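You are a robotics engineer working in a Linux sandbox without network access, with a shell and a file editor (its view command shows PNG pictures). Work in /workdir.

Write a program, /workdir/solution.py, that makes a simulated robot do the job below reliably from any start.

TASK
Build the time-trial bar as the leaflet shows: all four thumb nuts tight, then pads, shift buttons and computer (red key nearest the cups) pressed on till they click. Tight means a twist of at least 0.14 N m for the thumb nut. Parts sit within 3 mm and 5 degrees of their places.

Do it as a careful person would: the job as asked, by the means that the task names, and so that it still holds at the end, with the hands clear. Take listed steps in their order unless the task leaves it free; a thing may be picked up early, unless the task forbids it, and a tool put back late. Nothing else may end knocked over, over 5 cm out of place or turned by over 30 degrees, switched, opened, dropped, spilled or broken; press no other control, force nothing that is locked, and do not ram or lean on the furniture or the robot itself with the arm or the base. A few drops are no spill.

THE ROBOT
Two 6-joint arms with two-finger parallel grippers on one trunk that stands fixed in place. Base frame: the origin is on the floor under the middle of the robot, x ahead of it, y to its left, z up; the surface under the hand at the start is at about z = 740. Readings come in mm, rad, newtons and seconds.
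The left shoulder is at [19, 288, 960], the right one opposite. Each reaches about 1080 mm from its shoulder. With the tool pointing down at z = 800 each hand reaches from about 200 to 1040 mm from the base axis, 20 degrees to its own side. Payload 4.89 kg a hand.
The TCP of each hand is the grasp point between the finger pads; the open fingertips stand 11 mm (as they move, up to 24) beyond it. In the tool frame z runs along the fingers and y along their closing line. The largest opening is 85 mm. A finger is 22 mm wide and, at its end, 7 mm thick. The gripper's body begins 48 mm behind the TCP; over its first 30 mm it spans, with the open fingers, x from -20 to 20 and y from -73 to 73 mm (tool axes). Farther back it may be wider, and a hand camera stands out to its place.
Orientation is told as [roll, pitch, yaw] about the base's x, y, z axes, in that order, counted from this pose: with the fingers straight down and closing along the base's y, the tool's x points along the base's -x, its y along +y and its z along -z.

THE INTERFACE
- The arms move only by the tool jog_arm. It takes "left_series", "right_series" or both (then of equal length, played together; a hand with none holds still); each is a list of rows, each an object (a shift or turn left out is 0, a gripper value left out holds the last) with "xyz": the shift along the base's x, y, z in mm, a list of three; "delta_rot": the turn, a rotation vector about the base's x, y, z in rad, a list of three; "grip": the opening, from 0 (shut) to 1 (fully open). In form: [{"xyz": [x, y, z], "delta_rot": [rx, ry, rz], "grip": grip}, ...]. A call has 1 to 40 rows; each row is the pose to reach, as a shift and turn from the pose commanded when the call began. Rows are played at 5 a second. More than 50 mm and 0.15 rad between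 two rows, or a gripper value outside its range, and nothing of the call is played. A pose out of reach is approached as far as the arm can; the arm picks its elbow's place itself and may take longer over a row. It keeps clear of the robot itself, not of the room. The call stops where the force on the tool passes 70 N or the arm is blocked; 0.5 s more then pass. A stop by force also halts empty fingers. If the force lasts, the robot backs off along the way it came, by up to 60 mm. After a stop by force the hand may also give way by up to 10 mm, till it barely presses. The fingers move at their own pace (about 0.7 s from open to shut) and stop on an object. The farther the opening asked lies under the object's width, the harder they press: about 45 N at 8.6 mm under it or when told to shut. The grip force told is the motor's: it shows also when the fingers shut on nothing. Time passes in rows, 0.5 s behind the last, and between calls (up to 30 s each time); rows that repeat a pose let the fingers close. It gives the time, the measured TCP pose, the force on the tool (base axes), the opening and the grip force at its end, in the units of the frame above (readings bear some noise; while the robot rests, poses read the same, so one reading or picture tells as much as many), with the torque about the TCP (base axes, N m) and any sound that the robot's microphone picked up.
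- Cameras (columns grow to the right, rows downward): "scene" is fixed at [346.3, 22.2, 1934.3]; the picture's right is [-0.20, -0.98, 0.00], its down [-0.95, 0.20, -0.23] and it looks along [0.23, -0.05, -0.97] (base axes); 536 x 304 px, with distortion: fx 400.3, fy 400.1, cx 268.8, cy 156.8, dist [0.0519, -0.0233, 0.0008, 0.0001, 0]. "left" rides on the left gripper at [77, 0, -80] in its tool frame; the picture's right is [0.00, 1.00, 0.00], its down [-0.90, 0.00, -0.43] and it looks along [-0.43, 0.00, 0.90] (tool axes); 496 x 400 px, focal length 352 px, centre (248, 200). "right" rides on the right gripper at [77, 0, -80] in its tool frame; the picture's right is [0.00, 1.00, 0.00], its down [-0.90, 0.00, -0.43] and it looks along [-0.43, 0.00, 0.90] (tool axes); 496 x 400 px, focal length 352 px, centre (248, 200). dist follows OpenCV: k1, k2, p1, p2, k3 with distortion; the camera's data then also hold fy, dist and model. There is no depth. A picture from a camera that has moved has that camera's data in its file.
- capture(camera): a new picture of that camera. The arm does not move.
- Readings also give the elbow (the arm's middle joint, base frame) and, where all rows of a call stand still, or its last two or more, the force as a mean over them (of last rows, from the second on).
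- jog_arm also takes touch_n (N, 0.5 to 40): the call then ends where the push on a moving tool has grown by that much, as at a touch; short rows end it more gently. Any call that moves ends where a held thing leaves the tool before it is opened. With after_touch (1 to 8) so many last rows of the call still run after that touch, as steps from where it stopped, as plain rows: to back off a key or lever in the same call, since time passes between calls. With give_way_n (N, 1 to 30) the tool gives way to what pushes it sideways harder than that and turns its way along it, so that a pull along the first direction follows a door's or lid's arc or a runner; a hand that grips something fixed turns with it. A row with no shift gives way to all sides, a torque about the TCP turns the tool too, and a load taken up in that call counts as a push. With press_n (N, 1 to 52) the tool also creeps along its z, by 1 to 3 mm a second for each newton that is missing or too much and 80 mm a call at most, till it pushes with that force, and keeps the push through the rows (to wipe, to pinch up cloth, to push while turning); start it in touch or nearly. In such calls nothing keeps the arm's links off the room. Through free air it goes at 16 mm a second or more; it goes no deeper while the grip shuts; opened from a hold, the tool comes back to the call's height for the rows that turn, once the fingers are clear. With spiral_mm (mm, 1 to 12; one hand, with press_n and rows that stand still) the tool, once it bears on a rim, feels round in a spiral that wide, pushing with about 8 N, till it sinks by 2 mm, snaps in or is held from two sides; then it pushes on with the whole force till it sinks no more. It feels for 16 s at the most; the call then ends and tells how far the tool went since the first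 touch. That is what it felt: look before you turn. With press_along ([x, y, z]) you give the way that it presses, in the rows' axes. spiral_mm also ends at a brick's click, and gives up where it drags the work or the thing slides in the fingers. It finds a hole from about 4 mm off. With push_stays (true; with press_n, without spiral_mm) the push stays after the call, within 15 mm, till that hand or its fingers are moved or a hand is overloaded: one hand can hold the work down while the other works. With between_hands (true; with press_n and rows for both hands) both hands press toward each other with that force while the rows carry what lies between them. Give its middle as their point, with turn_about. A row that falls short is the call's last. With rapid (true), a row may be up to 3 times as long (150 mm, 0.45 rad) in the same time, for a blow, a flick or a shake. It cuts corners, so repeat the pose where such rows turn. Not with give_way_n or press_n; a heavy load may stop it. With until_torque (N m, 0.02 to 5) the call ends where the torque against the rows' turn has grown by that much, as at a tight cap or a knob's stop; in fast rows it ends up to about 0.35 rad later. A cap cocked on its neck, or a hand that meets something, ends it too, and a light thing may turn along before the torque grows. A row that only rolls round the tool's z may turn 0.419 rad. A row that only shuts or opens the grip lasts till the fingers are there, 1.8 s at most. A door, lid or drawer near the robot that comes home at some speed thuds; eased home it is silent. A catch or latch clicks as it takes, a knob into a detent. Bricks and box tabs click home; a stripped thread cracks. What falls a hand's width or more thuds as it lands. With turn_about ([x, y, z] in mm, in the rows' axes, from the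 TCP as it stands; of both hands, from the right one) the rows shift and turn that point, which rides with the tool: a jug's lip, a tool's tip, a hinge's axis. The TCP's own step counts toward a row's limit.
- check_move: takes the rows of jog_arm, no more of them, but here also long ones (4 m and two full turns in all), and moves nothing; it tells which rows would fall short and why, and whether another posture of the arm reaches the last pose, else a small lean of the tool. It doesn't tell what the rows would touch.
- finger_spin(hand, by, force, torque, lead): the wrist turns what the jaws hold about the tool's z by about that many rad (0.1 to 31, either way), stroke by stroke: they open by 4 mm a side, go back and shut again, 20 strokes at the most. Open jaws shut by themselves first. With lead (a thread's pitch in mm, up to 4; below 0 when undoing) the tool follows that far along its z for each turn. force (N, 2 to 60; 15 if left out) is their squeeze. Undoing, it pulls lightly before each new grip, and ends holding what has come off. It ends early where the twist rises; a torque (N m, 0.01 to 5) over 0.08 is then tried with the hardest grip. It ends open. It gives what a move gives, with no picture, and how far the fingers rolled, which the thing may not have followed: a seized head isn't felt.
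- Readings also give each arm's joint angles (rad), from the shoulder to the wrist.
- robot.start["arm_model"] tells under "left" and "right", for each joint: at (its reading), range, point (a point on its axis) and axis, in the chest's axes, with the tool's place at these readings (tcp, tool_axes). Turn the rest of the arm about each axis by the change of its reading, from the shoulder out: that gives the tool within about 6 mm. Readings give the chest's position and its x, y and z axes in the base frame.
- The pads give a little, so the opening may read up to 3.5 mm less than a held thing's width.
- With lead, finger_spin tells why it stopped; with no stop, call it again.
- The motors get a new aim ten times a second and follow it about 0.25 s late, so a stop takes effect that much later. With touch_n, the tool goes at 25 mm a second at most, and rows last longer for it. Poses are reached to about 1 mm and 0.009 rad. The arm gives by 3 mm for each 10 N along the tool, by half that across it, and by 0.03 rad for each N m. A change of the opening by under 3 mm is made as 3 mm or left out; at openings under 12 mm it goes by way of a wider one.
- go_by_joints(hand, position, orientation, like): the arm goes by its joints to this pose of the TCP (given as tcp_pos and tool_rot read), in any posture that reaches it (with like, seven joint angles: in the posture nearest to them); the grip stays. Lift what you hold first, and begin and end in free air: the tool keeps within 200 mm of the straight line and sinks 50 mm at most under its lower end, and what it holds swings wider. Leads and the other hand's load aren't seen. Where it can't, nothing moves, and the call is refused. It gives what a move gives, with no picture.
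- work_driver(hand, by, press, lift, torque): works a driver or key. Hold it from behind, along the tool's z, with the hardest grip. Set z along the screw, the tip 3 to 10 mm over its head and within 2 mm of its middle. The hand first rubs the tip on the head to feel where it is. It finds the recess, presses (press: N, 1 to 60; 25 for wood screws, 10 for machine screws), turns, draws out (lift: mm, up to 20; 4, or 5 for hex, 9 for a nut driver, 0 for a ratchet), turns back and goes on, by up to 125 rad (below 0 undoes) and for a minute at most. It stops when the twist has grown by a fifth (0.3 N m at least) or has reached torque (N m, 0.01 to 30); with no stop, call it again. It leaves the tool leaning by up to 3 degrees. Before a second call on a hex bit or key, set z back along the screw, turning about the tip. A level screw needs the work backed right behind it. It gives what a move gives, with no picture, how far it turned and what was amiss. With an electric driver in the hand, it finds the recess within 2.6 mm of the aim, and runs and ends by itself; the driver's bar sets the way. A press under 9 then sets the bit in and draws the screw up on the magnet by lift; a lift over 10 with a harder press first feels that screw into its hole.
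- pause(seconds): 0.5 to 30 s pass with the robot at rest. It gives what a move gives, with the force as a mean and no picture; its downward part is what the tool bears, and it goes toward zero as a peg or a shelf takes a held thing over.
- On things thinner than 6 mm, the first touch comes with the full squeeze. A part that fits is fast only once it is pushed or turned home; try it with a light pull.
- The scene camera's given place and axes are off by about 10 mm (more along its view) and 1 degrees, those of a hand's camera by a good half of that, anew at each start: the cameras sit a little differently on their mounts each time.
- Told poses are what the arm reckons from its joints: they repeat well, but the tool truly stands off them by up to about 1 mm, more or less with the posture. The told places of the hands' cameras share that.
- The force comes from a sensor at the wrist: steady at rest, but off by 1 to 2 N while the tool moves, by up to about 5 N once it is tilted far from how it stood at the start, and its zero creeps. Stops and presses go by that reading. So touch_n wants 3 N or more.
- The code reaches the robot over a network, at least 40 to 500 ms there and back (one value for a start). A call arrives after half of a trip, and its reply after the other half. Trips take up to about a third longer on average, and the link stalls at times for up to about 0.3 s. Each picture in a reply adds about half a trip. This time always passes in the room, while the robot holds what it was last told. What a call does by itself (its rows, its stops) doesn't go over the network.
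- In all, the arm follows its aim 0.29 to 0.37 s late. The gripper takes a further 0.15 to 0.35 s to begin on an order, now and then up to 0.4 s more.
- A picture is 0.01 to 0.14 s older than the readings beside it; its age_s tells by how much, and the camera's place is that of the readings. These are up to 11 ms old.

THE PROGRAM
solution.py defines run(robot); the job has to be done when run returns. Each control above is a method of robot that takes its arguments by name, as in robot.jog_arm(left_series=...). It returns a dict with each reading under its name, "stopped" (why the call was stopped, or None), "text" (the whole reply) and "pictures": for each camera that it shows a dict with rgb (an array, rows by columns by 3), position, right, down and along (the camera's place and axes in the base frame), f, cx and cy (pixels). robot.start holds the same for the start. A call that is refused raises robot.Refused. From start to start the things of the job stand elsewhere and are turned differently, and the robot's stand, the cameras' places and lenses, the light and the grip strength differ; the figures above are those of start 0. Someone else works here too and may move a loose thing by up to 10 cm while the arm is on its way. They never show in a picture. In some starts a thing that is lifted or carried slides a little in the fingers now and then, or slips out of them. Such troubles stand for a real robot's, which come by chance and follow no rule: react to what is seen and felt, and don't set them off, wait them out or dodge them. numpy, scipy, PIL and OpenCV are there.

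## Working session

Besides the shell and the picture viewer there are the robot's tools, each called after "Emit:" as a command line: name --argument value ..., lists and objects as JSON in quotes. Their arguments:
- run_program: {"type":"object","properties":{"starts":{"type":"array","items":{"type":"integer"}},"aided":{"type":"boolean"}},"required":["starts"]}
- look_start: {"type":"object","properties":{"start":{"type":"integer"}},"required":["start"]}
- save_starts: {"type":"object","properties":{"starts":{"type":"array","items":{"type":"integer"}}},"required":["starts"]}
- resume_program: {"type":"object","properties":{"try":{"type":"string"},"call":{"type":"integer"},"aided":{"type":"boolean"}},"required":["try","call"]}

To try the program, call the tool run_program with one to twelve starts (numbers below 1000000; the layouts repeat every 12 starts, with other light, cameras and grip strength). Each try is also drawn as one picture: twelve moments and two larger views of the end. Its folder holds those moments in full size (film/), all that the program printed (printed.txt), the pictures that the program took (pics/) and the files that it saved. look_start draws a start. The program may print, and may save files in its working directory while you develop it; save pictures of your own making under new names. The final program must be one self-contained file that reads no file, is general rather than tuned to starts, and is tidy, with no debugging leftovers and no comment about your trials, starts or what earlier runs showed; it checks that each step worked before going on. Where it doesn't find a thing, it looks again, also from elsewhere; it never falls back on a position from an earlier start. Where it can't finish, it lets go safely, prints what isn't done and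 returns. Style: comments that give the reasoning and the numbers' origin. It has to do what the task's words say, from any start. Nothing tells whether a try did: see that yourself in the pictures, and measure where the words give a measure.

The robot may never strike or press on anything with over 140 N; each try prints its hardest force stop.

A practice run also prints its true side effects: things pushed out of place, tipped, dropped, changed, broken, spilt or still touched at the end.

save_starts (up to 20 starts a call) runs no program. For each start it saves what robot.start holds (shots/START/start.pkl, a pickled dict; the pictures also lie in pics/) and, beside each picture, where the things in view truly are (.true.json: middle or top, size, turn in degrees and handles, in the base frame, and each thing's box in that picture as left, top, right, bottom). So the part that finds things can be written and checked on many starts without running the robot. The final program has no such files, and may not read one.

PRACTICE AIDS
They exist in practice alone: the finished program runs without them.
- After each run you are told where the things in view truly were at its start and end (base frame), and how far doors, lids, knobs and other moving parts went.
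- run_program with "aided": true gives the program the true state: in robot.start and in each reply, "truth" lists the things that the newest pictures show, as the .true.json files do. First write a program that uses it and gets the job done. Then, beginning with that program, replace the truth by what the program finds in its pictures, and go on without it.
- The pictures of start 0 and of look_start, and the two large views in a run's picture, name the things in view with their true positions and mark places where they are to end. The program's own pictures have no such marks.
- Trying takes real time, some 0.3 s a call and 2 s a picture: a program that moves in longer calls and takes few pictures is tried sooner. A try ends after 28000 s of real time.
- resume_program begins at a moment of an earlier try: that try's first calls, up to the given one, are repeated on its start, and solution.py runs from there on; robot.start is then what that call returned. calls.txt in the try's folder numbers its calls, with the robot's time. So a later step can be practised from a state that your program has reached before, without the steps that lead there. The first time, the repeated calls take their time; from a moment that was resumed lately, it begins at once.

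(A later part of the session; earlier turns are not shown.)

```bash
cd /workdir && cat src/b_models.py
```

```text
# ---------------------------------------------------------------------------------------------
# The kit. Sizes in mm, measured on the parts. Each part's origin is the middle of its underside
# (between its holes, if it has any); x points forward as the part sits on the bar.
# ---------------------------------------------------------------------------------------------

TABLE_Z = 740.0
STUD_X, STUD_Y, STUD_TOP = 22.0, 55.0, 144.0    # four M6 studs
LEAFLET_WIDTH = 420.0
PUCK_X, SOCKET_X = 92.0, 172.0                  # the computer's mount; an extension's open tip


def holes(z, ys=(0,)):
    return [level(circle(3.3, x, y, 16), z) for x in (-STUD_X, STUD_X) for y in ys]


def stand_shape():
    wing = [(-27, 66), (-13.5, 75.5), (13.5, 75.5), (24.3, 66), (13.5, 56.7), (-13.5, 56.7)]
    solids = [box((-49.7, 49.7), (-69.7, 69.7), (0, 10)), prism(circle(14.2), 10, 43), prism(circle(20), 43, 74.5),
              [(x, y, z) for x, z in wing for y in (-186, 186)]]
    for side in (-1, 1):
        y = 186 * side
        solids += [prism(rounded(84, 28, 14, 0, STUD_Y * side), 60.3, 80),
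                   tube((-30, y, 66), (105, y, 66), 12), tube((105, y, 66), (135, y, 80), 12)]
        for end in (-1, 1):
            solids += [prism(circle(3, STUD_X * end, STUD_Y * side, 16), 80, STUD_TOP),
                       prism(circle(9, 38 * end, 58 * side), 10, 11.5)]
    return Shape("black", solids, spacing=4.0)


def riser_shape(colour, height):
    return Shape(colour, [prism(rounded(84, 28, 14), 0, height)], holes(height) + holes(0))


def bridge_shape():
    solids = [prism(rounded(84, 28, 14, 0, y), 0, 8) for y in (-STUD_Y, STUD_Y)]
    solids += [box((-12.7, 12.7), (-STUD_Y, STUD_Y), (0, 8)), box((0, PUCK_X), (-11.8, 11.8), (0, 8)),
               prism(circle(16, PUCK_X), 0, 8), prism(circle(11, PUCK_X), 8, 12)]
    # Only the black mount tells which side is up.
    marks = holes(8, (-STUD_Y, STUD_Y)) + holes(0, (-STUD_Y, STUD_Y)) + [level(circle(11, PUCK_X), 12)]
    return Shape("blue", solids, marks, back=("blue", level(circle(6, PUCK_X, n=8), 0)))


def extension_shape():
    solids = [prism(rounded(122, 28, 14, 1), 0, 12), tube((50, 0, 11.5), (128, 0, 11.5), 10.7),
              tube((128, 0, 11.5), (168, 0, 39.3), 10.7), prism(circle(11.5, SOCKET_X), 47, 88)]
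    return Shape("black", solids, holes(12) + holes(0) + [level(circle(8.6, SOCKET_X), 88)])


def cup_shape():
    # Pairs of outer and inner (y, z) along the half profile: foot, knee and rim of the wall.
    profile = [[(29.5, 0), (29, 4)], [(39, 7.5), (36.4, 9.6)], [(42, 19.2), (38.9, 19.8)]]
    strips = [[(side * y, z) for side in (-1, 1) for y, z in profile[0]]]
    strips += [[(side * y, z) for y, z in a + b] for side in (-1, 1) for a, b in zip(profile, profile[1:])]
    # The light comes from above, so a cup that stands on its end looks grey.
    return Shape("white", [[(x, y, z) for x in (-45, 45) for y, z in strip] for strip in strips],
                 holes(4) + holes(0), flank="silver")


def nut_shape():
    return Shape("yellow", [prism(circle(10), 0, 12)], [level(circle(3.5, n=16), z) for z in (0, 12)])


def pad_shape():
    # Its edges are rounded and hardly stand out from its shadow. Underneath is a pocket for the nuts.
    return Shape("dark", [np.r_[prism(rounded(88, 54, 3), 1.5, 19), prism(rounded(85, 51, 3), 0, 20.5)]],
                 [level(rounded(70.5, 26.5, 0.5), 0)], tolerance=1.2)


def button_shape():
    head = np.r_[prism(circle(11.6), 9, 20), level(circle(9.7), 22)]
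    # The stem is black, and hides all but the rim of a button that stands on its head.
    return Shape("orange", [prism(circle(8), 0, 9), head], [level(circle(6), 22.3)],
                 back=("orange", prism(circle(10, n=10), 11, 17)))


def computer_shape():
    def patch(x0, x1, y):
        return level(np.array([(x0, -y), (x1, -y), (x1, y), (x0, y)]), 18.2)
    # Only the red key, at the back, tells which way round it lies.
    return Shape("black", [prism(rounded(68, 46, 7.5), 0, 18)], [patch(-17, 29, 18), patch(-29, -22, 13)],
                 face=("red", grid((-26.5, -24.5), (-9, -4.5, 0, 4.5, 9), (18,))))


def leaflet_shape():
    """A board that leans back over a base sheet; the origin is the middle of its lower edge."""
    profile = [(0, 0), (0, 2), (152, 266), (155, 264), (200, 0)]
    corners = [(x, side * LEAFLET_WIDTH / 2, z) for x, z in profile for side in (-1, 1)]
    return Shape("white", [corners], spacing=12.0)


STAND, LEAFLET = stand_shape(), leaflet_shape()


SHUT = 1.2      # empty fingers read under this opening, and the thinnest wall that they take over it


class Hold(NamedTuple):
    """A place to pinch a part, in the part's frame."""
    centre: tuple
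    axis: tuple             # the fingers close along it
    width: float
    bite: float             # how far the fingertips reach past the centre
    seats: bool = False     # whether the part can go onto its seat in this hold

    def fits(self, gap):
        """The pads give, so the opening reads up to 3.5 mm under the width."""
        return max(self.width - 4, SHUT) < gap < self.width + 2.5


def across(xs, z, width, bite, y=0.0):
    """Holds across a part that runs along x, the best first."""
    return [Hold((x, y, z), (0, 1, 0), width, bite) for x in xs]


def around(x, z, width, bite):
    """Holds on a round part."""
    return [Hold((x, 0, z), heading(a), width, bite) for a in range(90, 270, 30)]


def edgeways(thickness):
    """The hold on a flat part that has come to stand on its edge."""
    return [Hold((0, 0, thickness / 2), (0, 0, 1), thickness, 0)]


def aslant(z, width):
    """Holds from corner to corner of a round part that lies on its side."""
    return [Hold((0, 0, z), (0, 0.68, side * 0.733), width, 0) for side in (1, -1)]


def seating(holds):
    return [hold._replace(seats=True) for hold in holds]


def cup_holds(xs):
    """A cup is as wide as the open hand, so it is taken by one wall, which leans out by 14.4 degrees."""
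    return [Hold((x, side * 39.1, 15), unit((0, side, -0.257)), 3, 4) for x in xs for side in (1, -1)]


@dataclasses.dataclass(eq=False)
class Kind:
    """One sort of part. Seats and heights are in the stand's frame."""
    name: str
    shape: Shape
    symmetry: int               # in how many turns about its z it looks alike
    seats: list
    holds: list
    fastening: str = "stack"
    entry: float = STUD_TOP     # the height of its underside where it meets studs, socket or rim
    proud: float = 3.0          # how far over its seat it may stop, once it is in, under a light push
    lean: float = 0.25          # rad that the fingers may lean as they seat it
    sides: tuple = ()           # the other sides that it may come to lie on when it is dropped

    def __post_init__(self):
        self.skin = self.shape.skin(5.0)
        self.radius = norm(self.shape.corners[:, :2]).max()
        self.hover = max(self.entry, STUD_TOP) + 22
        # It lies on the face of its hull that a plumb line from its middle meets.
        planes, middle = Solid(self.shape.corners).planes, np.r_[self.shape.inside.mean(0), 1]
        faces = [planes[np.argmax(planes[:, :3] @ side / -(planes @ middle)), :3] for side in self.sides]
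        self.rests = [np.eye(4), *map(self.lying, faces)]

    def lying(self, down):
        """Its pose on the plane z = 0 with this direction of its own pointing down."""
        axis = np.cross(down, (0, 0, -1)) if norm(down[:2]) > 1e-3 else (0, 1, 0)
        turned = pose(turn=np.arccos(np.clip(-down[2], -1, 1)) * unit(axis))
        return shifted(turned, (0, 0, -apply(turned, self.shape.corners)[:, 2].min()))

    def flank(self, way):
        """Of the sides between top and underside that it can stand on, the one that faces most this way; or None."""
        sides = [sign * side for side in self.sides for sign in (1, -1) if not side[2]]
        return unit(way * (1, 1, 0)) if self.symmetry == ROUND else max(sides, key=way.dot, default=None)

    def slants(self):
        """Its poses with one end on the plane z = 0 and the other propped up; none for the round parts."""
        downs = [-(pose(turn=np.radians(tilt) * heading(way)) @ rest)[2, :3] for rest in self.rests
                 for tilt in (14, 28, 44) for way in range(0, 360, 90)]
        return list(map(self.lying, downs)) if self.symmetry < ROUND else []

    def yaws(self, rest):
        """The turns about the vertical at which it looks different, in steps that move its far end by 5 mm."""
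        symmetry = self.symmetry if abs(rest[2, 2]) > 0.99 else 1
        return np.arange(0, 2 * np.pi / symmetry, min(0.13, 5 / self.radius)) if symmetry < ROUND else [0]

    def alike(self, where):
        return [where @ flat(0, 0, 0, 2 * np.pi * k / self.symmetry) for k in range(self.symmetry)]


def pair(z, x=0.0):
    return [pose((x, STUD_Y, z)), pose((x, -STUD_Y, z))]


ROUND = 12              # the symmetry given to round parts
END, SIDE, TOP = np.eye(3)

# In the order of the leaflet's steps. Each seat lies on top of the part before.
KINDS = [
    Kind("red riser", riser_shape("red", 20), 2, pair(80),
         seating(across((0,), 10, 28, 6)) + across((-25, 25), 10, 28, 6) + edgeways(20), sides=[SIDE]),
    Kind("silver riser", riser_shape("silver", 10), 2, pair(100),
         seating(across((0,), 5, 28, 3)) + across((-25, 25), 5, 28, 3) + edgeways(10), sides=[SIDE]),
    Kind("bridge", bridge_shape(), 1, [pose((0, 0, 110))],
         seating(across((30, 45), 4, 23.6, 2.5)) + across((60,), 4, 23.6, 2.5) + around(PUCK_X, 4, 32, 2.5)[:1]
         + [hold for y in (-STUD_Y, STUD_Y) for hold in across((28, -28), 4, 28, 2.5, y)], sides=[TOP]),
    Kind("extension", extension_shape(), 1, pair(118),
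         seating(across((38,), 6, 28, 3.5)) + across((80, 112), 11.5, 21.4, 7) + across((5, -30), 6, 28, 3.5)
         + around(SOCKET_X, 70, 23, 10), proud=4, sides=[SIDE, -SIDE]),
    # Upside down, a cup's walls slope inwards, so that the wide open hand just goes over both.
    Kind("cup", cup_shape(), 2, pair(130),
         seating(cup_holds((0,))) + cup_holds((-28, 28)) + across((0,), 12.5, 81, 0), sides=[END, TOP]),
    # A nut drops 4.5 mm onto its stud before the thread takes, and is spun about the tool's axis.
    Kind("thumb nut", nut_shape(), ROUND, pair(134, -STUD_X) + pair(134, STUD_X),
         seating(around(0, 7, 20, 3.5)) + edgeways(12) + aslant(6, 22.4),
         "screw", proud=8, lean=0, sides=[END]),
    Kind("pad", pad_shape(), 2, pair(134),
         seating(across((0,), 15, 53.6, 4)) + across((-25, 25), 12, 53.6, 6) + edgeways(20.5),
         "click", entry=150, proud=7, sides=[SIDE, END, TOP]),
    # The extensions' tips may be out of reach for upright fingers.
    Kind("shift button", button_shape(), ROUND, pair(197, SOCKET_X),
         seating(around(0, 15, 23.2, 4)) + edgeways(22) + aslant(11.7, 28),
         "click", entry=206, proud=6, lean=0.65, sides=[END, TOP]),
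    Kind("computer", computer_shape(), 1, [pose((PUCK_X, 0, 118))],
         seating(across((0,), 11, 46, 5)) + across((-15, 15), 11, 46, 5) + edgeways(18)
         + [Hold((0, 0, 9), END, 68, 3)],
         "click", entry=122, proud=5, sides=[SIDE, END, TOP])]


# ---------------------------------------------------------------------------------------------
# The hand, in the tool frame
# ---------------------------------------------------------------------------------------------

FULL_GAP = 85.0
DOWN = np.diag([-1.0, 1, -1])                   # the tool's axes at roll = pitch = yaw = 0
CAMERA_MOUNT = pose((76.9, 0, -80.3), unit([(0, 1, 0), (-0.9028, 0, -0.43), (-0.43, 0, 0.9028)]).T)


def tip_reach(gap):
    """How far the fingertips stand beyond the TCP: they swing on 57.5 mm links, from 11 to 24 mm."""
    return np.sqrt(57.5 ** 2 - (gap / 2 - 5.5) ** 2) - 33


def finger_solids(gap):
    """Pad, back and linkage of both fingers."""
    g, t, s = gap / 2, tip_reach(gap), gap / FULL_GAP
    pieces = [(11, [(g, t), (g + 7, t), (g, t - 38), (g + 7, t - 38)]),
              (8, [(g + 7, t - 5), (g + 11.5, t - 8), (g + 14, t - 38), (g + 7, t - 38)]),
              (19, [(g, t - 38), (g + 14, t - 38), (g + 28, t - 42), (g + 32, t - 50),
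                    (65 + 8 * s, -58 - 22 * s), (58 + 8 * s, -70 - 22 * s), (8, -75), (8, -62)])]
    return [[(x, side * y, z) for x in (-half, half) for y, z in outline]
            for side in (-1, 1) for half, outline in pieces]


BODY_SOLIDS = [
    # The palm, the round housing up to the wrist, the cable box and plug on its back, the camera.
    np.r_[box((-16, 16), (-18, 18), (-47,)), box((-16, 16), (-43, 43), (-80,)), box((-16, 16), (-38, 38), (-100,))],
    prism(circle(39, n=12), -300, -95),
    np.r_[box((-54, -30), (-15, 15), (-122, -84)), box((-47, -30), (-6, 6), (-175,))],
    [(x, y, z) for y in (-16, 16) for x, z in ((86, -78), (98, -103), (70, -115), (58, -92), (36, -125), (36, -112))]]
```

```bash
cd /workdir && cat src/d_arm.py && cat src/h_look.py
```

```text
# ---------------------------------------------------------------------------------------------
# One arm: its reach, its moves, its camera
# ---------------------------------------------------------------------------------------------

ROW_MM, ROW_RAD = 46.0, 0.135       # a little under what one row may take


class Trouble(Exception):
    """A step did not work out; the caller may look again and retry."""


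class Arm:
    def __init__(self, robot, name):
        self.robot, self.name = robot, name
        self.side = 1 if name == "left" else -1
        self.reading = robot.start
        self.lens = robot.start["pictures"][name]
        self.heard = ""
        self.camera_error = np.eye(4)       # true camera pose in the frame of the told one
        self.offset = np.zeros(3)           # brings the places that this arm tells into line with the other's
        self.tcp_bias = np.zeros(3)         # the TCP as the camera's pose implies it, less the told TCP
        self.stand = None                   # the stand's pose as this arm sees it
        self.latest = None                  # the picture taken since the last move, if any
        self.aim = self.tool                # the commanded pose, which rows count from
        self.random = np.random.default_rng(0)
        self.balks = []                     # tool poses that it failed to get to or to grip at
        self.knocks = []                    # tool poses at which something unseen stopped a long move
        model = robot.start["arm_model"][name]
        self.turning = [i for i, axis in enumerate(model["axis"]) if norm(axis) > 0.5]
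        chest = pose(robot.start["chest position"], np.array(robot.start["chest axes"]).T)
        self.zero = np.array(model["at"])[self.turning]
        # The model is good to 6 mm only, so the joints keep short of their ends, and the elbow
        # and the wrist well short of straight, where the arm would have to turn fast.
        self.limits = np.array(model["range"])[self.turning] + (0.12, -0.12)
        self.limits[2, 0], self.limits[4] = 0.35, (0.35, np.pi - 0.35)
        # Leaning back or folded any farther, the arm comes near the trunk or its own shoulder.
        self.limits[1, 0], self.limits[2, 1] = -0.7, 2.6
        self.pivots = apply(chest, np.array(model["point"])[self.turning])
        self.axes = unit(np.array(model["axis"])[self.turning]) @ chest[:3, :3].T
        self.home = chest @ pose(model["tcp"], Rotation.from_matrix(np.array(model["tool_axes"]).T).as_matrix())

    def read(self, key):
        return np.array(self.reading[f"{self.name}_{key}"], float)

    @property
    def tool(self):
        """The measured pose of the TCP, in the frame that this arm's pictures are told in."""
        if self.latest is not None:
            return self.latest.tool
        axes = Rotation.from_euler("xyz", self.read("tool_rot")).as_matrix() @ DOWN
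        return pose(self.read("tcp_pos") + self.tcp_bias, axes)

    @property
    def gap(self):
        return float(np.clip(self.read("finger_gap"), 0, FULL_GAP))

    @property
    def joints(self):
        return self.read("joint angles")[self.turning]

    def forward(self, joints):
        """The tool's pose, and a point on and the direction of each joint's axis."""
        turns = Rotation.from_rotvec(self.axes * (joints - self.zero)[:, None]).as_matrix()
        turn, shift, pivots, axes = np.eye(3), np.zeros(3), [], []
        for own, pivot, axis in zip(turns, self.pivots, self.axes):
            pivots.append(turn @ pivot + shift)
            axes.append(turn @ axis)
            turn = turn @ own
            shift = pivots[-1] - turn @ pivot
        return pose(shift, turn) @ self.home, np.array(pivots), np.array(axes)

    def solve(self, target, near=None):
        """Joint angles for a tool pose, or None if it is out of reach.

        With near, the wrist roll stays continuous with those angles; else it is the least roll.
        """
        joints = (self.zero if near is None else near).copy()
        for _ in range(25):
            tool, pivots, axes = self.forward(joints)
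            # The first five joints place the TCP and aim the fingers; the last one only rolls.
            miss = np.r_[target[:3, 3] - tool[:3, 3], 300 * (target[:3, 2] - tool[:3, 2])]
            if norm(miss) < 0.3:
                break
            jacobian = np.c_[np.cross(axes, tool[:3, 3] - pivots), 300 * np.cross(axes, tool[:3, 2])][:5].T
            step = np.linalg.solve(jacobian.T @ jacobian + 30 * np.eye(5), jacobian.T @ miss)
            joints[:5] += step * min(1, 0.5 / abs(step).max())
            joints[2] = max(joints[2], 0.2)
        else:
            return None
        joints[5] += turn_between(tool, target) @ axes[5]
        if near is None:
            joints[5] = wrap(joints[5])
        return joints

    def balks_near(self, tool):
        return sum(close(tool, balk, 10, 0.15) for balk in self.balks)

    def body(self):
        """The forearm and hand where they are now, with the room that the robot keeps between its arms."""
        line = [*self.forward(self.joints)[1][2:], self.tool[:3, 3]]
        cube = 85 * grid((-1, 1), (-1, 1), (-1, 1))
        return Body([np.r_[a + cube, b + cube] for a, b in zip(line, line[1:])]), np.eye(4)

    def call(self, control, **arguments):
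        try:
            self.reading = getattr(self.robot, control)(**arguments)
        except self.robot.Refused as refusal:
            raise Trouble(f"{control} was refused: {refusal}") from refusal
        self.heard += str(self.reading.get("heard") or "")
        self.latest = None
        self.aim = self.tool
        return self.reading

    def jog(self, rows, **options):
        return self.call("jog_arm", **{f"{self.name}_series": rows}, **options)["stopped"]

    def as_rows(self, poses):
        """Poses as rows. A turn goes on past half a circle, as it would else be read the other way round."""
        rows, turn = [], np.zeros(3)
        for p in poses:
            short = turn_between(self.aim, p)
            turn = min(short, short - 2 * np.pi * unit(short), key=lambda way: norm(way - turn))
            rows.append({"xyz": (p[:3, 3] - self.aim[:3, 3]).tolist(), "delta_rot": turn.tolist()})
        return rows

    def reaches(self, poses):
        """Whether the robot, which keeps clear of itself, can follow these poses."""
        some = poses[::-1][::1 + len(poses) // 40][::-1]
        try:
            verdict = self.robot.check_move(**{f"{self.name}_series": self.as_rows(some)})["text"]
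        except self.robot.Refused:
            return False
        if "fall short" in verdict: note("  UNREACHABLE", poses[-1], verdict[30:])
        return "fall short" not in verdict

    def play(self, poses, **options):
        """Plays poses as rows. Returns why it stopped, or None."""
        for first in range(0, len(poses), 40):
            start, part = self.aim, poses[first:first + 40]
            if self.jog(self.as_rows(part), **options):
                break
            if first + 40 < len(poses) and not close(part[-1], self.tool, 4, 0.03):
                return "it fell short"
            # The tool stops a few tenths of a mm off its aim, by chance. Taking each reading for
            # the aim would add up two such errors; a third of it only mends a lasting offset.
            if close(part[-1], self.tool, 2.5, 0.03) and "press_n" not in options:
                self.aim = blend(part[-1], self.tool, 0.33 if gap_between(start, part[-1])[0] > 1 else 0)
        return self.reading["stopped"]

    def rows_through(self, waypoints, step=ROW_MM):
        return [row for a, b in zip([self.aim, *waypoints], waypoints)
                for row in steps(a, b, step, min(step / 200, ROW_RAD))]

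    def travel(self, rows):
        """Plays rows that should meet nothing. Where they do, the hand goes back as it came."""
        way = [self.aim, *rows]
        stopped = self.play(rows) or ("it fell short" if gap_between(rows[-1], self.tool)[0] > 8 else None)
        if stopped:
            if "left the tool" not in stopped:
                reached = np.argmin([np.dot(gap_between(row, self.tool), (1, 300)) for row in way])
                self.play(self.rows_through(way[reached::-1], 20))
                if not close(way[reached], self.tool, 60, 0.6):
                    self.knocks.append(way[reached])
            raise Trouble(f"the {self.name} arm was stopped: {stopped}")

    def exactly(self, target):
        """Goes to a pose close by, to 0.3 mm across.

        The arm doesn't act on steps under about 1 mm and ends each move off by chance. So it
        comes in from a little way off, again if need be.
        """
        for _ in range(5):
            self.travel(self.rows_through([shifted(target, (2.5, 2.5, 2.5)) @ pose(turn=(0.02, 0.02, 0.02)), target]))
            if norm((self.tool - target)[:2, 3]) < 0.3 and gap_between(target, self.tool)[1] < 0.006:
                break

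    def grip(self, gap):
        aim = self.aim
        self.jog([{"grip": float(np.clip(gap / FULL_GAP, 0, 1))}])
        if close(aim, self.tool, 2.5, 0.03):
            self.aim = aim

    def move_fingers(self, gap, to):
        """Opens the fingers, takes them to a pose close by and shuts them there."""
        self.grip(gap)
        self.travel(self.rows_through([to], 5))
        self.grip(0)

    def relax(self, free):
        """Gives way till the force is as in free air. The arm yields by up to 0.3 mm a newton."""
        for _ in range(4):
            push = self.read("force") - free
            if norm(push) < 4:
                break
            self.play(self.rows_through([shifted(self.aim, 0.25 * push)], 5))

    def realign(self, by):
        self.offset, self.tcp_bias = self.offset + by, self.tcp_bias + by
        self.aim, self.stand = shifted(self.aim, by), shifted(self.stand, by)

    def look(self):
        self.latest = View(self.robot.capture(camera=self.name)["pictures"][self.name], self)
        bias = self.latest.tool[:3, 3] - self.read("tcp_pos")
        self.aim, self.tcp_bias = shifted(self.aim, bias - self.tcp_bias), bias
        return self.latest


# ---------------------------------------------------------------------------------------------
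# Looking round
# ---------------------------------------------------------------------------------------------

SURVEY_Z = 1080.0       # over everything on the table, and low enough to make out a thumb nut
# x, y to the arm's own side, yaw towards that side in degrees. Till the walls are known, the
# forearm has to stay within the shoulder's width, which it does up to y = 280.
INNER_LOOKS = [(380, 200, 0), (430, 260, 90), (760, 260, 90), (640, 150, 0), (760, 260, -90), (740, 120, -160),
               (480, 270, -90)]
OUTER_LOOKS = [(740, 0), (600, 90), (420, 0)]
# Places in the stand's frame and yaws: turning the hand tells the camera's offset from the stand's.
STAND_LOOKS = [((-60, 0, 320), 0), ((50, 0, 220), 90), ((50, 0, 220), 0), ((50, 0, 220), -90)]
SURE = 0.4              # the merit above which a find needs no second look


def tool_down(at, yaw=0.0):
    return flat(*at, np.radians(yaw)) @ pose(turn=DOWN)


class Lookout:
    """Moves the arms about, one at a time, and keeps the scene up to date."""

    def __init__(self, robot):
        self.arms = [Arm(robot, "left"), Arm(robot, "right")]
        self.scene = Scene(self.arms)
        self.busy = None        # the arm that is away from its resting place

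    def go(self, arm, goal, load=None, room=2 * NEAR):
        """Takes the hand, open or as the load has it, to a pose with this much room. Returns False if it can't."""
        if self.busy not in (None, arm):
            self.park(self.busy)
        space, load = self.scene.space(arm), load or Load(FULL_GAP)
        if space.ease(goal, load) < room:
            return False
        # The fingers move at an end of the way that has room for it.
        if load.holds or abs(load.gap - arm.gap) < 1.5:
            when = "never"
        else:
            when = "first" if space.ease(arm.aim, load) > WIDE else "last"
        rows = next(filter(arm.reaches, space.routes(goal, Load(arm.gap) if when == "last" else load)), None)
        if rows is None:
            return False
        self.busy = arm
        if when == "first":
            arm.grip(load.gap)
        arm.travel(rows)
        if when == "last":
            arm.grip(load.gap)
        return True

    def park(self, arm):
        for x, y in grid((300, 420), (450, 380, 280) if self.scene.walls else (280,)):
            if self.go(arm, tool_down((x, arm.side * y, 1200)), Load(arm.gap)):
                self.scene.parked[arm], self.busy = arm.body(), None
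                return
        raise Trouble(f"the {arm.name} arm finds no way to its resting place")

    def arms_for(self, place):
        """Both arms, the one on that side of the stand first."""
        return self.arms[::1 if place[1] > self.arms[0].stand[1, 3] else -1]

    def look_from(self, arm, tool):
        """The view from this pose in a list, which is empty if the hand doesn't get there."""
        try:
            return [arm.look()] if self.go(arm, tool) else []
        except Trouble as trouble:
            print(f"Leaving out a view: {trouble}.")
            return []

    def inner_views(self, lower=0):
        return [view for arm in self.arms for x, y, yaw in INNER_LOOKS
                for view in self.look_from(arm, tool_down((x, arm.side * y, SURVEY_Z - lower), arm.side * yaw))]

    def outer_views(self):
        views = []
        for arm in self.arms[::-1]:
            # The forearm stands out by 200 mm. With no wall seen on its side, the hand goes no
            # farther than the inner views have shown the table to be open.
            edge = (self.scene.high if arm.side > 0 else -self.scene.low)[1]
            for x, yaw in OUTER_LOOKS:
                views += self.look_from(arm, tool_down((x, arm.side * min(edge - 205, 560), SURVEY_Z), arm.side * yaw))
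        return views

    def survey(self):
        scene = self.scene
        for arm in self.arms:
            self.park(arm)
        views = self.inner_views()
        stand = scene.find_stand(views)
        if stand is None:
            views += self.inner_views(lower=50)
            stand = scene.find_stand(views)
        if stand is None:
            raise Trouble("the stand is not to be seen")
        for arm in self.arms:
            arm.stand = stand
        for arm in self.arms[::-1]:
            for at, yaw in STAND_LOOKS:
                views += self.look_from(arm, tool_down(apply(stand, at), yaw))
            arm.stand, matches = fit(STAND, stand, [view for view in views if view.arm is arm],
                                     freedom=(30, 30, 1, 0.002, 0.002, 0.3),
                                     reaches=(20, 14, 10, 6, 4, 3, 2, 1.5, 1.5), calibrate=True)
            note("stand", arm.name, arm.stand, arm.camera_error, support(matches))
            if support(matches) < 0.5:
                raise Trouble(f"the {arm.name} camera can't be matched to the stand")
        # The arms tell the same place up to 4 mm apart, which would blur what they see together.
        middle = np.mean([arm.stand for arm in self.arms], axis=0)
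        for arm in self.arms:
            arm.realign((middle - arm.stand)[:3, 3] * [1, 1, 0])
        scene.find_leaflets(views)
        scene.find_edges(views)
        views += self.outer_views()
        scene.find_leaflets(views)
        note("room", scene.low - stand[:2, 3], scene.high - stand[:2, 3], len(scene.leaflets))
        # Parts that are found no longer confuse the search for those that they hide.
        scene.find_parts(views, SURE)
        for _ in range(3):
            doubtful = scene.find_parts(views, 0.15) if scene.missing() else {}
            scene.find_clutter(views)
            if all([self.confirm(part, views) for part in doubtful]):
                break

    def look_at(self, arms, shape, where, but, distance, unlike=(), first=None):
        """A new view of a shape, from where most of it shows and from another side than before."""
        target = middle_of(shape, where)
        for arm in arms:
            others = self.scene.shapes(arm, but)

            def worth(tool):
                repeats = sum(gap_between(tool, view.tool)[1] < 1.2 for view in unlike)
                return (min(Sight(arm, tool, FULL_GAP).share(shape, where, others), 0.7) - 0.3 * repeats
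                        + 0.25 * (tool is first) - 0.03 * gap_between(arm.aim if first is None else first, tool)[1])
            tools = [*viewpoints(target, distance), *viewpoints(target, distance + 70)]
            for tool in sorted(tools if first is None else [first] + tools, key=worth, reverse=True):
                if self.go(arm, tool):
                    return [arm.look()]
        return []

    def confirm(self, part, views):
        """Takes a close look at a doubtful find, and drops it if it is something else."""
        close, belief, middle, reach = [], 0, part.middle, part.kind.radius + 40
        for look in range(2):
            close += self.look_at(self.arms_for(middle), part.kind.shape, part.pose, part, 210, close)
            if close and not part.fell:
                belief, where = self.scene.match(part, close)
            elif close and look:
                # It takes two sides to tell how a fallen part lies.
                belief, where = self.scene.find_fallen(part, close, middle[:2] - reach, middle[:2] + reach)
            # With every pose allowed, other things can be made to match by up to 0.7. Each vain search lowers the bar.
            if belief > (0.75 - 0.08 * part.searches if part.fell else 0.55):
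                note("  confirm", part.kind.name, belief, where)
                keep(close[-1], [(part.kind.shape, where)], "confirm")
                part.pose = where
                break
        else:
            note("  confirm NOT", part.kind.name, belief, middle)
            self.scene.decoys.append((part.kind, middle))
            part.pose = None
        views.extend(close)
        return part.pose is not None

    def inspect(self, arm, part, first=None):
        """Looks at a part just before it is taken. Returns whether it still lies where it was known."""
        scene, kind, before, middle = self.scene, part.kind, part.pose, part.middle
        arms, views = self.arms[::arm.side], []
        for _ in range(2):
            views += self.look_at(arms, kind.shape, before, part, 220, views, None if views else first)
            if not views:
                raise Trouble(f"there is no way to look at the {kind.name}")
            belief, where = scene.match(part, views)
            note("  inspect", kind.name, belief, inv(before) @ where)
            keep(views[-1], [(kind.shape, where)], "inspect")
            if belief < 0.85:
                # Someone may have moved it by up to 100 mm, and half its outline may still match.
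                part.lose(middle)
                scene.find_parts(views, 0.2, middle[:2] - 130 - kind.radius, middle[:2] + 130 + kind.radius, part)
                rival = (0, None) if part.pose is None else scene.match(part, views)
                if rival[0] > max(belief + 0.08, 0.6):
                    belief, where = rival
                    note("  MOVED", kind.name, belief, inv(before) @ where)
            if belief > (0.7 if len(views) == 1 else 0.5):
                part.pose = where
                return norm(part.middle - middle) < 8 and abs(tilt_of(where) - tilt_of(before)) < 0.1
            part.pose = before
        part.lose(middle)
        return False

    def hunt(self, part):
        """Looks for a missing part: round where it was last, then all over the table."""
        scene, views = self.scene, []

        def find(*corners):
            merits = scene.find_parts(views, 0.15, *corners) if views else {}
            if views and part.fell:
                belief, where = scene.find_fallen(part, views, *corners)
                note("  fallen", part.kind.name, belief, where)
                if belief > 0.4:
                    part.pose, merits[part] = where, 0
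            for found, merit in merits.items():
                if (merit > SURE or self.confirm(found, views)) and not found.handled:
                    # Till now it may have been kept clear of as something unknown.
                    scene.clutter = [c for c in scene.clutter if not overlaps(found.kind.shape, found.pose, [c])]
            return part.pose is not None

        def look_round(place, distance, count):
            seen = []
            for _ in range(count):
                seen += self.look_at(self.arms_for(place), part.kind.shape, pose(place), None, distance, seen)
            views.extend(seen)

        if part.last is not None:
            # Aimed at half the bar's height, the views take in both its top and the table round it.
            look_round(part.last + (0, 0, STUD_TOP / 2), 320, 4)
            for _ in range(2 if part.fell else 3):
                if find(part.last[:2] - 300, part.last[:2] + 300):
                    return
                if not part.fell:
                    # Whatever has moved it may have knocked it over.
                    part.fell, scene.decoys = True, []
        part.last = None
        views += self.inner_views() + self.outer_views()
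        if find():
            return
        # What lies under the bar shows only from low down.
        stand = self.arms[0].stand
        for y in (-110, 110):
            look_round(apply(stand, (0, y, 0)), 240, 3)
        if not find(stand[:2, 3] - 300, stand[:2, 3] + 300):
            # The next search allows for its having been knocked over, or taken for something else.
            part.fell, part.searches, scene.decoys = True, part.searches + 1, []
```

```bash
cd /workdir && cat seg.sh; cat lg.sh; ls runs | tail -20; ls runs/043_start116; grep -n "STEP" runs/043_start116/log.txt
```

```text
#!/bin/bash
awk -v a=$2 -v b=$3 '{n=substr($1,2)+0} n>=a&&n<=b' runs/$1/log.txt | grep -v "rss\|detour\|held\|line up\|gripped\|lowered\|let go\|injected" | sed 's/  */ /g; s/\[ /[/g; s/ \]/]/g; s/\(\.[0-9]\)[0-9]/\1/g' | cut -c1-${4:-130}; echo
#!/bin/bash
# compact view of a run's log
grep -E "TROUBLE|SLID|DROPPED|MOVED|drag|confirm|press|spin|felt|set aside|stand (l|r)" runs/$1/log.txt | sed 's/stopped in row [0-9]* ([a-z]* hand)://; s/; the commanded.*//; s/the twist at the wrist rose.*/TW/' | cut -c1-190
037_start103
037_start104
037_start105
037_start106
037_start107
038_start107
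039_start107
040_start107
041_start108
041_start109
041_start110
041_start111
042_start112
042_start113
042_start114
042_start115
043_start112
043_start115
043_start116
043_start117
calls.txt
cp142.pkl
cp229.pkl
cp256.pkl
cp287.pkl
cp319.pkl
cp346.pkl
cp403.pkl
cp498.pkl
cp525.pkl
cp562.pkl
cp591.pkl
cp618.pkl
cp673.pkl
cp717.pkl
cp748.pkl
cp785.pkl
cp807.pkl
cp96.pkl
film
film.png
k0101_inspect.jpg
k0114_inspect.jpg
k0121_inspect.jpg
k0132_lineup.jpg
k0138_lineup.jpg
k0142_seated.jpg
k0149_inspect.jpg
k0170_inspect.jpg
k0183_inspect.jpg
k0192_inspect.jpg
k0211_inspect.jpg
k0222_lineup.jpg
k0225_lineup.jpg
k0229_seated.jpg
k0236_inspect.jpg
k0247_lineup.jpg
k0249_lineup.jpg
k0252_lineup.jpg
k0256_seated.jpg
k0264_inspect.jpg
k0275_lineup.jpg
k0281_lineup.jpg
k0283_lineup.jpg
k0287_seated.jpg
k0295_inspect.jpg
k0306_lineup.jpg
k0312_lineup.jpg
k0315_lineup.jpg
k0319_seated.jpg
k0327_inspect.jpg
k0338_lineup.jpg
k0340_lineup.jpg
k0342_lineup.jpg
k0346_seated.jpg
k0354_inspect.jpg
k0358_inspect.jpg
k0383_inspect.jpg
k0394_lineup.jpg
k0396_lineup.jpg
k0403_seated.jpg
k0409_inspect.jpg
k0439_confirm.jpg
k0442_inspect.jpg
k0474_confirm.jpg
k0477_inspect.jpg
k0488_lineup.jpg
k0490_lineup.jpg
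k0494_lineup.jpg
k0498_seated.jpg
k0506_inspect.jpg
k0517_lineup.jpg
k0521_lineup.jpg
k0525_seated.jpg
k0533_inspect.jpg
k0544_lineup.jpg
k0548_lineup.jpg
k0551_lineup.jpg
k0554_lineup.jpg
k0562_seated.jpg
k0570_inspect.jpg
k0581_lineup.jpg
k0583_lineup.jpg
k0591_seated.jpg
k0597_inspect.jpg
k0608_lineup.jpg
k0610_lineup.jpg
k0618_seated.jpg
k0629_inspect.jpg
k0648_inspect.jpg
k0659_lineup.jpg
k0662_lineup.jpg
k0665_lineup.jpg
k0673_seated.jpg
k0679_inspect.jpg
k0690_lineup.jpg
k0692_lineup.jpg
k0717_seated.jpg
k0723_inspect.jpg
k0734_lineup.jpg
k0736_lineup.jpg
k0748_seated.jpg
k0756_inspect.jpg
k0767_lineup.jpg
k0773_lineup.jpg
k0785_seated.jpg
k0789_inspect.jpg
k0800_lineup.jpg
k0802_lineup.jpg
k0807_seated.jpg
k0814_inspect.jpg
k0825_lineup.jpg
k0829_lineup.jpg
k0835_lineup.jpg
k0837_lineup.jpg
k0848_seated.jpg
log.txt
pics
printed.txt
solution.py
22:[96 145s] STEP red riser [ 0. 55. 80.]
40:[142 262s] STEP red riser [  0. -55.  80.]
69:[229 467s] STEP silver riser [  0.  55. 100.]
83:[256 515s] STEP silver riser [  0. -55. 100.]
97:[287 570s] STEP bridge [  0.   0. 110.]
111:[319 624s] STEP extension [  0.  55. 118.]
125:[346 674s] STEP extension [  0. -55. 118.]
151:[403 848s] STEP cup [  0.  55. 130.]
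180:[498 1028s] STEP cup [  0. -55. 130.]
194:[525 1080s] STEP thumb nut [-22.  55. 134.]
214:[562 1294s] STEP thumb nut [-22. -55. 134.]
230:[591 1506s] STEP thumb nut [ 22.  55. 134.]
246:[618 1713s] STEP thumb nut [ 22. -55. 134.]
270:[673 1986s] STEP pad [  0.  55. 134.]
292:[717 2066s] STEP pad [  0. -55. 134.]
310:[748 2126s] STEP shift button [172.  55. 197.]
326:[785 2190s] STEP shift button [172. -55. 197.]
339:[807 2230s] STEP computer [ 92.   0. 118.]
```

```bash
cd /workdir && cat src/c_vision.py; cat dev.py; cat wrapper.py; cat exp_until.py; cat until.txt; cat resume.txt
```

```text
# ---------------------------------------------------------------------------------------------
# Seeing: shapes are fitted to the edges in pictures
# ---------------------------------------------------------------------------------------------

# Hue and its tolerance in degrees; brightness against the table's. Gloss and shade shift both a lot.
HUES = {"red": (0, 9), "orange": (20, 9), "yellow": (46, 11), "blue": (214, 14)}
GREYS = {"black": (0, 0.5), "dark": (0.35, 0.92), "silver": (0.3, 9), "white": (1.0, 9)}


def ramp(value, zero, one):
    return np.clip((value - zero) / (one - zero), 0, 1)


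def grey_levels(change, light):
    """A small change of light in the picture's own levels, so that dark edges count as they do for the eye."""
    return 116 * change / (np.maximum(light.mean(-1), 0) + 0.003) ** 0.55


def to_bytes(image):
    """Values from 0 to 1 as bytes, which take a quarter of the memory."""
    return (255 * image + 0.5).astype(np.uint8)


@functools.cache
def fingers(gap):
    return Body(finger_solids(gap))


class Sight:
    """What a hand camera has in view from one tool pose. It follows the arm's latest calibration."""

    def __init__(self, arm, tool, gap):
        self.arm, self.gap = arm, gap
        self.told = shifted(tool, -arm.offset)
        self.focal = arm.lens["f"]
        self.centre = np.array([arm.lens["cx"], arm.lens["cy"]]) - 0.5
        self.size = np.array(np.shape(arm.lens["rgb"])[1::-1])

    @property
    def tool(self):
        return shifted(self.told, self.arm.offset)

    @property
    def fingers(self):
        return fingers(round(self.gap)), self.tool

    @property
    def camera(self):
        return self.tool @ CAMERA_MOUNT @ self.arm.camera_error

    def project(self, points):
        """Pixels of points in the base frame; far off the picture for points behind the camera."""
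        q = apply(inv(self.camera), points)
        return self.focal * q[..., :2] / np.maximum(q[..., 2:], 1e-2) + self.centre

    def shows(self, points, others=(), grow=1.0):
        """Which points lie in the picture, hidden neither by the fingers nor by the other things."""
        pixels = self.project(points)
        seen = np.all((pixels > 3) & (pixels < self.size - 4), axis=1)
        for shape, where in (self.fingers, *others):
            if seen.any():
                back = inv(where)
                seen[seen] = ~shape.hides(apply(back, points[seen]), apply(back, self.camera[:3, 3]), grow)
        return seen

    def share(self, shape, where, others):
        """How much of the shape is in the picture and not hidden by other things."""
        return self.shows(apply(where, shape.points[::1 + len(shape.points) // 40]), others).mean()


class View(Sight):
    """One picture of a hand camera."""

    def __init__(self, picture, arm):
        axes = Rotation.from_matrix(np.array([picture["right"], picture["down"], picture["along"]]).T)
        super().__init__(arm, pose(picture["position"] + arm.offset, axes.as_matrix()) @ inv(CAMERA_MOUNT), arm.gap)
        self.rgb = np.asarray(picture["rgb"])
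        # Blur acts on light, not on stored values: only in linear light does an edge keep its place.
        self.light = cv2.GaussianBlur((self.rgb.astype(np.float32) / 255) ** 2.2, (0, 0), 0.6)
        # Most of a picture is smooth, so its median contrast is the grain; edges are judged against that.
        rows = self.light[::4]
        self.grain = max(1.0, np.median(grey_levels(norm(rows[:, 2:] - rows[:, :-2]) / 2, rows[:, 1:-1])))
        self.tints = {}

    def clear_of(self, things):
        """A mask of the pixels that show neither the fingers nor any of these things."""
        mask = np.ones(self.rgb.shape[:2], np.uint8)
        for shape, where in (self.fingers, *things):
            to_camera = inv(self.camera) @ where
            for solid in shape.solids:
                q = apply(to_camera, solid.corners)
                if (q[:, 2] > 5).any():
                    pixels = self.focal * q[:, :2] / np.maximum(q[:, 2:], 5) + self.centre
                    cv2.fillConvexPoly(mask, cv2.convexHull(pixels.round().astype(np.int32)), 0)
        return cv2.erode(mask, np.ones((7, 7)), borderValue=0)

    def tone(self):
        """The picture with the grey of the table, which fills most of it, scaled to 1."""
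        image = self.light ** (1 / 2.2)
        pixels = image[160::2, ::2].reshape(-1, 3)      # below the fingers
        value = pixels.mean(1)
        return image / np.maximum(np.median(pixels[value >= 0.6 * np.percentile(value, 80)], axis=0), 0.05)

    def tint(self, colour):
        """How well each pixel has this colour, from 0 to 1."""
        if colour not in self.tints:
            hue, saturation, value = cv2.split(cv2.cvtColor(self.tone, cv2.COLOR_RGB2HSV))
            if colour in HUES:
                middle, half_width = HUES[colour]
                off = abs((hue - middle + 180) % 360 - 180)
                tint = ramp(off, half_width + 6, half_width) * ramp(saturation, 0.2, 0.35) * ramp(value, 0.1, 0.2)
            elif colour in GREYS:
                low, high = GREYS[colour]
                tint = (ramp(value, low - 0.12, low) * ramp(value, high + 0.12, high)
                        * ramp(saturation * value, 0.25, 0.15))
            else:
                tint = self.bare()
            self.tints[colour] = to_bytes(tint)
        return self.tints[colour] / np.float32(255)

    def bare(self):
        """A mask of the pixels that show bare table: wide smooth patches of its grey, and shade."""
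        image = cv2.GaussianBlur(np.log(self.tone + 0.15), (0, 0), 1.0)
        slope = sum(cv2.Sobel(image, -1, *order, scale=1 / 8) ** 2 for order in ((0, 1), (1, 0))).mean(2) ** 0.5
        value = self.tone.mean(2)
        smooth = (slope < 0.025) & (value > 0.3) & (np.ptp(self.tone, axis=2) < 0.2)
        labels, count = ndimage.label(ndimage.binary_erosion(smooth, border_value=1))
        wide = (np.bincount(labels.ravel()) > 500) & (ndimage.mean(value, labels, np.arange(count + 1)) < 1.19)
        return ndimage.binary_dilation((labels > 0) & (wide[labels] | (value < 0.8)), iterations=2)

    def sample(self, image, pixels):
        pixels = np.clip(pixels, -5, 5000).astype(np.float32)
        return cv2.remap(image, pixels[..., 0], pixels[..., 1], cv2.INTER_CUBIC, borderMode=cv2.BORDER_REPLICATE)


class EdgeMatch:
    """A shape's visible edge points in one view, each with the picture's edge next to it."""

    def __init__(self, view, shape, where, others, reach):
        self.view = view
        index, outline = shape.edges_seen(apply(inv(where), view.camera[:3, 3]))
        seen = view.shows(apply(where, shape.points[index]), others)
        index, self.outline = index[seen], outline[seen]
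        self.points, self.is_mark = shape.points[index], shape.is_mark[index]
        self.count = len(index)
        if not self.count:
            return
        pixels = view.project(apply(where, self.points))
        step = view.project(apply(where, self.points + 0.1 * shape.tangents[index])) - pixels
        self.normals = unit(step[:, ::-1] * [-1, 1])
        self.length = 10 * norm(step) * shape.lengths[index]                # in pixels
        distance = norm(apply(where, self.points) - view.camera[:3, 3])
        self.tolerance = np.maximum(1.3, shape.tolerance * view.focal / distance)
        offsets = np.arange(-reach - 1.5, reach + 1.51, 0.5)
        # Three profiles side by side even out the grain.
        aside = unit(step) * np.clip(self.length / 3, 0.7, 1.5)[:, None]
        profile = sum(view.sample(view.light, (pixels + k * aside)[:, None] + offsets[:, None] * self.normals[:, None])
                      for k in (-1, 0, 1)) / 3
        rise = profile[:, 2:] - profile[:, :-2]
        slope, offsets = norm(rise), offsets[2:-2]
        contrast = grey_levels(slope, profile[:, 1:-1])[:, 1:-1] / view.grain
        peaks = (slope[:, 1:-1] >= slope[:, 2:]) & (slope[:, 1:-1] > slope[:, :-2])
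        merit = peaks * np.minimum(contrast, 20) * np.exp(-0.7 * (offsets / reach) ** 2)
        rows, k = np.arange(self.count), merit.argmax(1)
        a, b, c = (slope[rows, k + i] for i in range(3))
        self.offset = offsets[k] + np.clip(0.25 * (a - c) / np.minimum(a - 2 * b + c, -1e-9), -0.25, 0.25)
        self.found = pixels + self.offset[:, None] * self.normals
        # Grain alone makes peaks of up to three times its median.
        self.strength = ramp(contrast[rows, k], 2.5, 7) * peaks[rows, k]
        self.polarity = np.sign(rise[rows, k + 1].sum(1))

    def linearised(self, where, about):
        """Misses along the normals, and their change with a small move of the shape and of the camera."""
        to_camera = inv(self.view.camera) @ where
        q = apply(to_camera, self.points)
        miss = np.einsum("ij,ij->i", self.view.project(apply(where, self.points)) - self.found, self.normals)
        by_q = np.c_[self.normals, -np.einsum("ij,ij->i", self.normals, q[:, :2]) / q[:, 2]]
        by_q *= self.view.focal / q[:, 2:]
        by_point = by_q @ (to_camera @ about)[:3, :3]
        by_turn = np.cross(apply(inv(about), self.points), by_point)
        return miss, np.c_[by_point, by_turn], -np.c_[by_q, np.cross(q, by_q)]


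# How far a pose on the table may differ from its guess, along and about x, y, z (mm, rad).
ON_TABLE = (30, 30, 0.7, 0.003, 0.003, 0.5)
LEANING = (30, 30, 15, 0.4, 0.4, 0.5)
VIEW_NOISE = 0.5        # px: the told pose of each single view is off by about that
EDGE_NOISE = 1.0        # px for 3 px of edge; above their scatter, since neighbours err together


def fit(shape, guess, views, others=(), freedom=ON_TABLE, reaches=(6, 3, 2, 1.5), about=np.eye(4), calibrate=False):
    """The pose near the guess at which the shape's edges lie best on those of the pictures.

    The freedom counts along and about the axes of about, a pose in the shape's frame.
    With calibrate, the error of the camera's mount is solved for too. Returns the pose and the
    edge matches of the last round.
    """
    where, matches = guess, []
    for reach in reaches:
        matches = [m for m in (EdgeMatch(v, shape, where, others, reach) for v in views) if m.count]
        if not matches:
            break
        # Unknowns: pose (6), camera mount (6), a shift of all edges to their dark side, a shift per view.
        blocks = []
        for i, m in enumerate(matches):
            miss, by_pose, by_camera = m.linearised(where, about)
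            by_view = np.zeros((m.count, 2 * len(matches)))
            by_view[:, 2 * i:2 * i + 2] = m.normals
            weight = m.strength * np.minimum(m.length / 3, 1.5) / EDGE_NOISE ** 2
            blocks.append(np.c_[miss, weight, by_pose, by_camera, m.polarity, by_view])
        table = np.vstack(blocks)
        miss, weight, jacobian = table[:, 0], table[:, 1], table[:, 2:]
        spread = np.r_[freedom, np.array([10, 10, 10, 0.02, 0.02, 0.02]) * (1 if calibrate else 1e-6), 0.3,
                       np.full(2 * len(matches), VIEW_NOISE / 4 if len(matches) > 1 else 1e-4)]
        so_far = inv(guess @ about) @ where @ about
        drift = np.zeros(len(spread))
        drift[:6] = np.r_[so_far[:3, 3], turn_between(np.eye(4), so_far)]
        x = np.zeros(len(spread))
        for _ in range(6):
            w = weight / (1 + ((miss + jacobian @ x) / (reach / 3)) ** 2)
            x = -np.linalg.solve(jacobian.T @ (jacobian * w[:, None]) + np.diag(spread ** -2.0),
                                 jacobian.T @ (w * miss) + drift / spread ** 2)
        where = squared(where @ about @ pose(x[:3], x[3:6]) @ inv(about))
        if calibrate:
            views[0].arm.camera_error = views[0].arm.camera_error @ pose(x[6:9], x[9:12])
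    return where, matches


def support(matches):
    """The share of the visible outline and marks that has an edge of the picture on it."""
    hit = total = 0.0
    for m in matches:
        length = m.length * (m.outline | m.is_mark)
        hit += (length * m.strength * (abs(m.offset) < m.tolerance)).sum()
        total += length.sum()
    return hit / max(total, 20.0)
import pickle,time,glob,os
for _f in sorted(glob.glob('/workdir/src/*.py')): exec(compile(open(_f).read(),_f,'exec'))
np.set_printoptions(precision=2,suppress=True,linewidth=160)
rad=np.radians;deg=np.degrees
def fmt(T): return f"{T[:3,3].round(2)} {deg(Rotation.from_matrix(T[:3,:3]).as_euler('xyz')).round(2)}"
def overlay(v,items,sc=2,crop=False,g=.7,flip=True):
    im=cv2.resize((255*(v.rgb[:,:,::-1]/255.)**g).astype(np.uint8),None,fx=sc,fy=sc,interpolation=cv2.INTER_CUBIC);al=[]
    for sh,T in items:
        idx,_=sh.edges_seen(apply(inv(T),v.camera[:3,3]));uv=(v.project(apply(T,sh.points[idx]))+.5)*sc-.5;al.append(uv)
        for a in uv:
            if abs(a).max()<1e4: cv2.circle(im,(int(a[0]*8),int(a[1]*8)),6,(0,255,0),-1,cv2.LINE_AA,3)
    if crop:
        uv=np.vstack(al);lo=np.maximum(uv.min(0)-30,0).astype(int);hi=(uv.max(0)+30).astype(int);im=im[lo[1]:hi[1],lo[0]:hi[0]]
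    return np.ascontiguousarray(im[::-1,::-1]) if flip else im
def stack(rows,f='/workdir/v/a.png'):
    R=[]
    for r in rows:
        H=max(i.shape[0] for i in r);R.append(np.hstack([cv2.copyMakeBorder(i,0,H-i.shape[0],0,4,0) for i in r]))
    W=max(i.shape[1] for i in R);cv2.imwrite(f,np.vstack([cv2.copyMakeBorder(i,0,4,0,W-i.shape[1],0) for i in R]))
def sheet(ims,cols,f='/workdir/v/a.png'): stack([ims[i:i+cols] for i in range(0,len(ims),cols)],f)
def truth_pose(t):
    kind={'tall red riser':'red riser','short silver riser':'silver riser','blue bridge':'bridge','bar extension':'extension','white arm cup':'cup','thumb nut':'thumb nut','grey arm pad':'pad','orange shift button':'shift button','bike computer':'computer'}.get(t['name'])
    if kind is None: return None,None
    T=flat(*t['centre'][:2],740,rad(t['yaw']+90))@pose(({'bridge':-33,'extension':-62}.get(kind,0),0,0))
    return kind,T
def toolat(x,y,z,yaw=0,pitch=0): return pose((x,y,z),Rotation.from_euler('xyz',(0,-pitch,yaw)).as_matrix()@DOWN)
class FakeArm:
    def __init__(s): s.gap=85;s.camera_error=np.eye(4);s.offset=np.zeros(3)

KIND={k.name:k for k in KINDS}
SHAPES={k.name:k.shape for k in KINDS}

_T0=time.time();_R=[None]
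class Rec:
    def __init__(s,r): s.r=r;s.start=r.start;s.n=0;s.Refused=r.Refused;s.t=0;_R[0]=s
    def __getattr__(s,k):
        def f(**kw):
            s.n+=1;o=getattr(s.r,k)(**kw);s.t=o.get('time',s.t);s.last=o;return o
        return f
def _f(x):
    if isinstance(x,np.ndarray) and x.shape==(4,4): return fmt(x)
    if isinstance(x,(float,np.floating)): return f'{x:.2f}'
    if isinstance(x,Hold): return f'hold{np.round(x.centre).tolist()}'
    if isinstance(x,tuple): return ' '.join(map(_f,x))
    return str(x)[:110]
def note(*a):
    line=(f'[{_R[0].n} {_R[0].t:.0f}s] ' if _R[0] else '')+' '.join(map(_f,a))
    if _R[0]: open('log.txt','a').write(line+'\n')
    else: print(line)
def keep(view,items,tag):
    if _R[0]: cv2.imwrite(f'k{_R[0].n:04d}_{tag}.jpg',overlay(view,items,sc=1.5))
def state(b):
    sc=b.scene
    return dict(model=b.arms[0].robot.start['arm_model'],chest={k:b.arms[0].robot.start[k] for k in('chest position','chest axes')},lens=[a.lens for a in b.arms],stand=[a.stand for a in b.arms],err=[a.camera_error for a in b.arms],bias=[a.tcp_bias for a in b.arms],offset=[a.offset for a in b.arms],
      parts=[(p.pose,None if p.seat is None else [i for i,s in enumerate(p.kind.seats) if s is p.seat][0],p.last) for p in sc.parts],leaflets=[T for _,T in sc.leaflets],walls=[b.corners for b,_ in sc.walls],clutter=[b.corners for b,_ in sc.clutter],low=sc.low,high=sc.high,
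      fell=[p.fell for p in sc.parts],handled=[p.handled for p in sc.parts],parked={a.name:[s.corners for s in bd.solids] for a,(bd,_) in sc.parked.items()},busy=b.busy and b.busy.name)
def checkpoint(b):
    import resource;note("  rss",resource.getrusage(0).ru_maxrss//1024)
    if _R[0]: pickle.dump(state(b),open(f'cp{_R[0].n}.pkl','wb'))
def restore(b,s):
    sc=b.scene;I=np.eye(4)
    for a,S,e in zip(b.arms,s['stand'],s['err']): a.stand=S;a.camera_error=e
    for a,e in zip(b.arms,s.get('offset',())): a.offset=e
    for a,e in zip(b.arms,s.get('bias',())): a.tcp_bias=e;a.aim=a.tool
    for p,(T,i,last) in zip(sc.parts,s['parts']): p.pose=T;p.seat=None if i is None else p.kind.seats[i];p.last=last
    for key in('fell','handled'):
        for p,v in zip(sc.parts,s.get(key,())): setattr(p,key,v)
    sc.leaflets=[(LEAFLET,T) for T in s['leaflets']];sc.walls=[(Body([np.where((c<500)&(np.ptp(c[:,1])<1500)&(np.arange(3)==0),-2000,c)]),I) for c in s['walls']];sc.clutter=[(Body([c]),I) for c in s['clutter']];sc.low=s['low'];sc.high=s['high']
    for a in b.arms:
        if a.name in s.get('parked',{}): sc.parked[a]=(Body(s['parked'][a.name]),I)
        if s.get('busy')==a.name: b.busy=a
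def resumed(robot,f):
    s=pickle.load(open(f,'rb'))
    if 'hunt' in f: s=dict(s[0],fell=s[1],handled=s[1]);f=f.replace('hunt','cp')
    r=Rec(robot);r.start=dict(robot.start);r.start['arm_model']=s['model'];r.start.update(s['chest']);r.start['pictures']=dict(zip(('left','right'),s['lens']));r.n=int(f.split('cp')[-1][:-4])
    return r,s
def main(robot):
    if 'left' in (robot.start.get('pictures') or {}) and 'scene' in robot.start['pictures']: return run(Rec(robot))
    r,s=resumed(robot,'/workdir/'+open('/workdir/resume.txt').read().strip())
    def survey(b): restore(b,s)
    Builder.survey=survey
    run(r)
import sys
sys.path.insert(0,'/workdir')
import dev
def run(robot):
    dev.main(robot)
import sys; sys.path.insert(0,'/workdir')
from dev import *
import dev
def run(robot):
    last=open('/workdir/until.txt').read().strip();fill=Builder.fill
    def fill2(b,kind,seat):
        if KINDS.index(kind)>KINDS.index(KIND[last]): raise Trouble('enough')
        fill(b,kind,seat)
    Builder.fill=fill2
    dev.main(robot)
cup
runs/037_start107/hunt644.pkl
```

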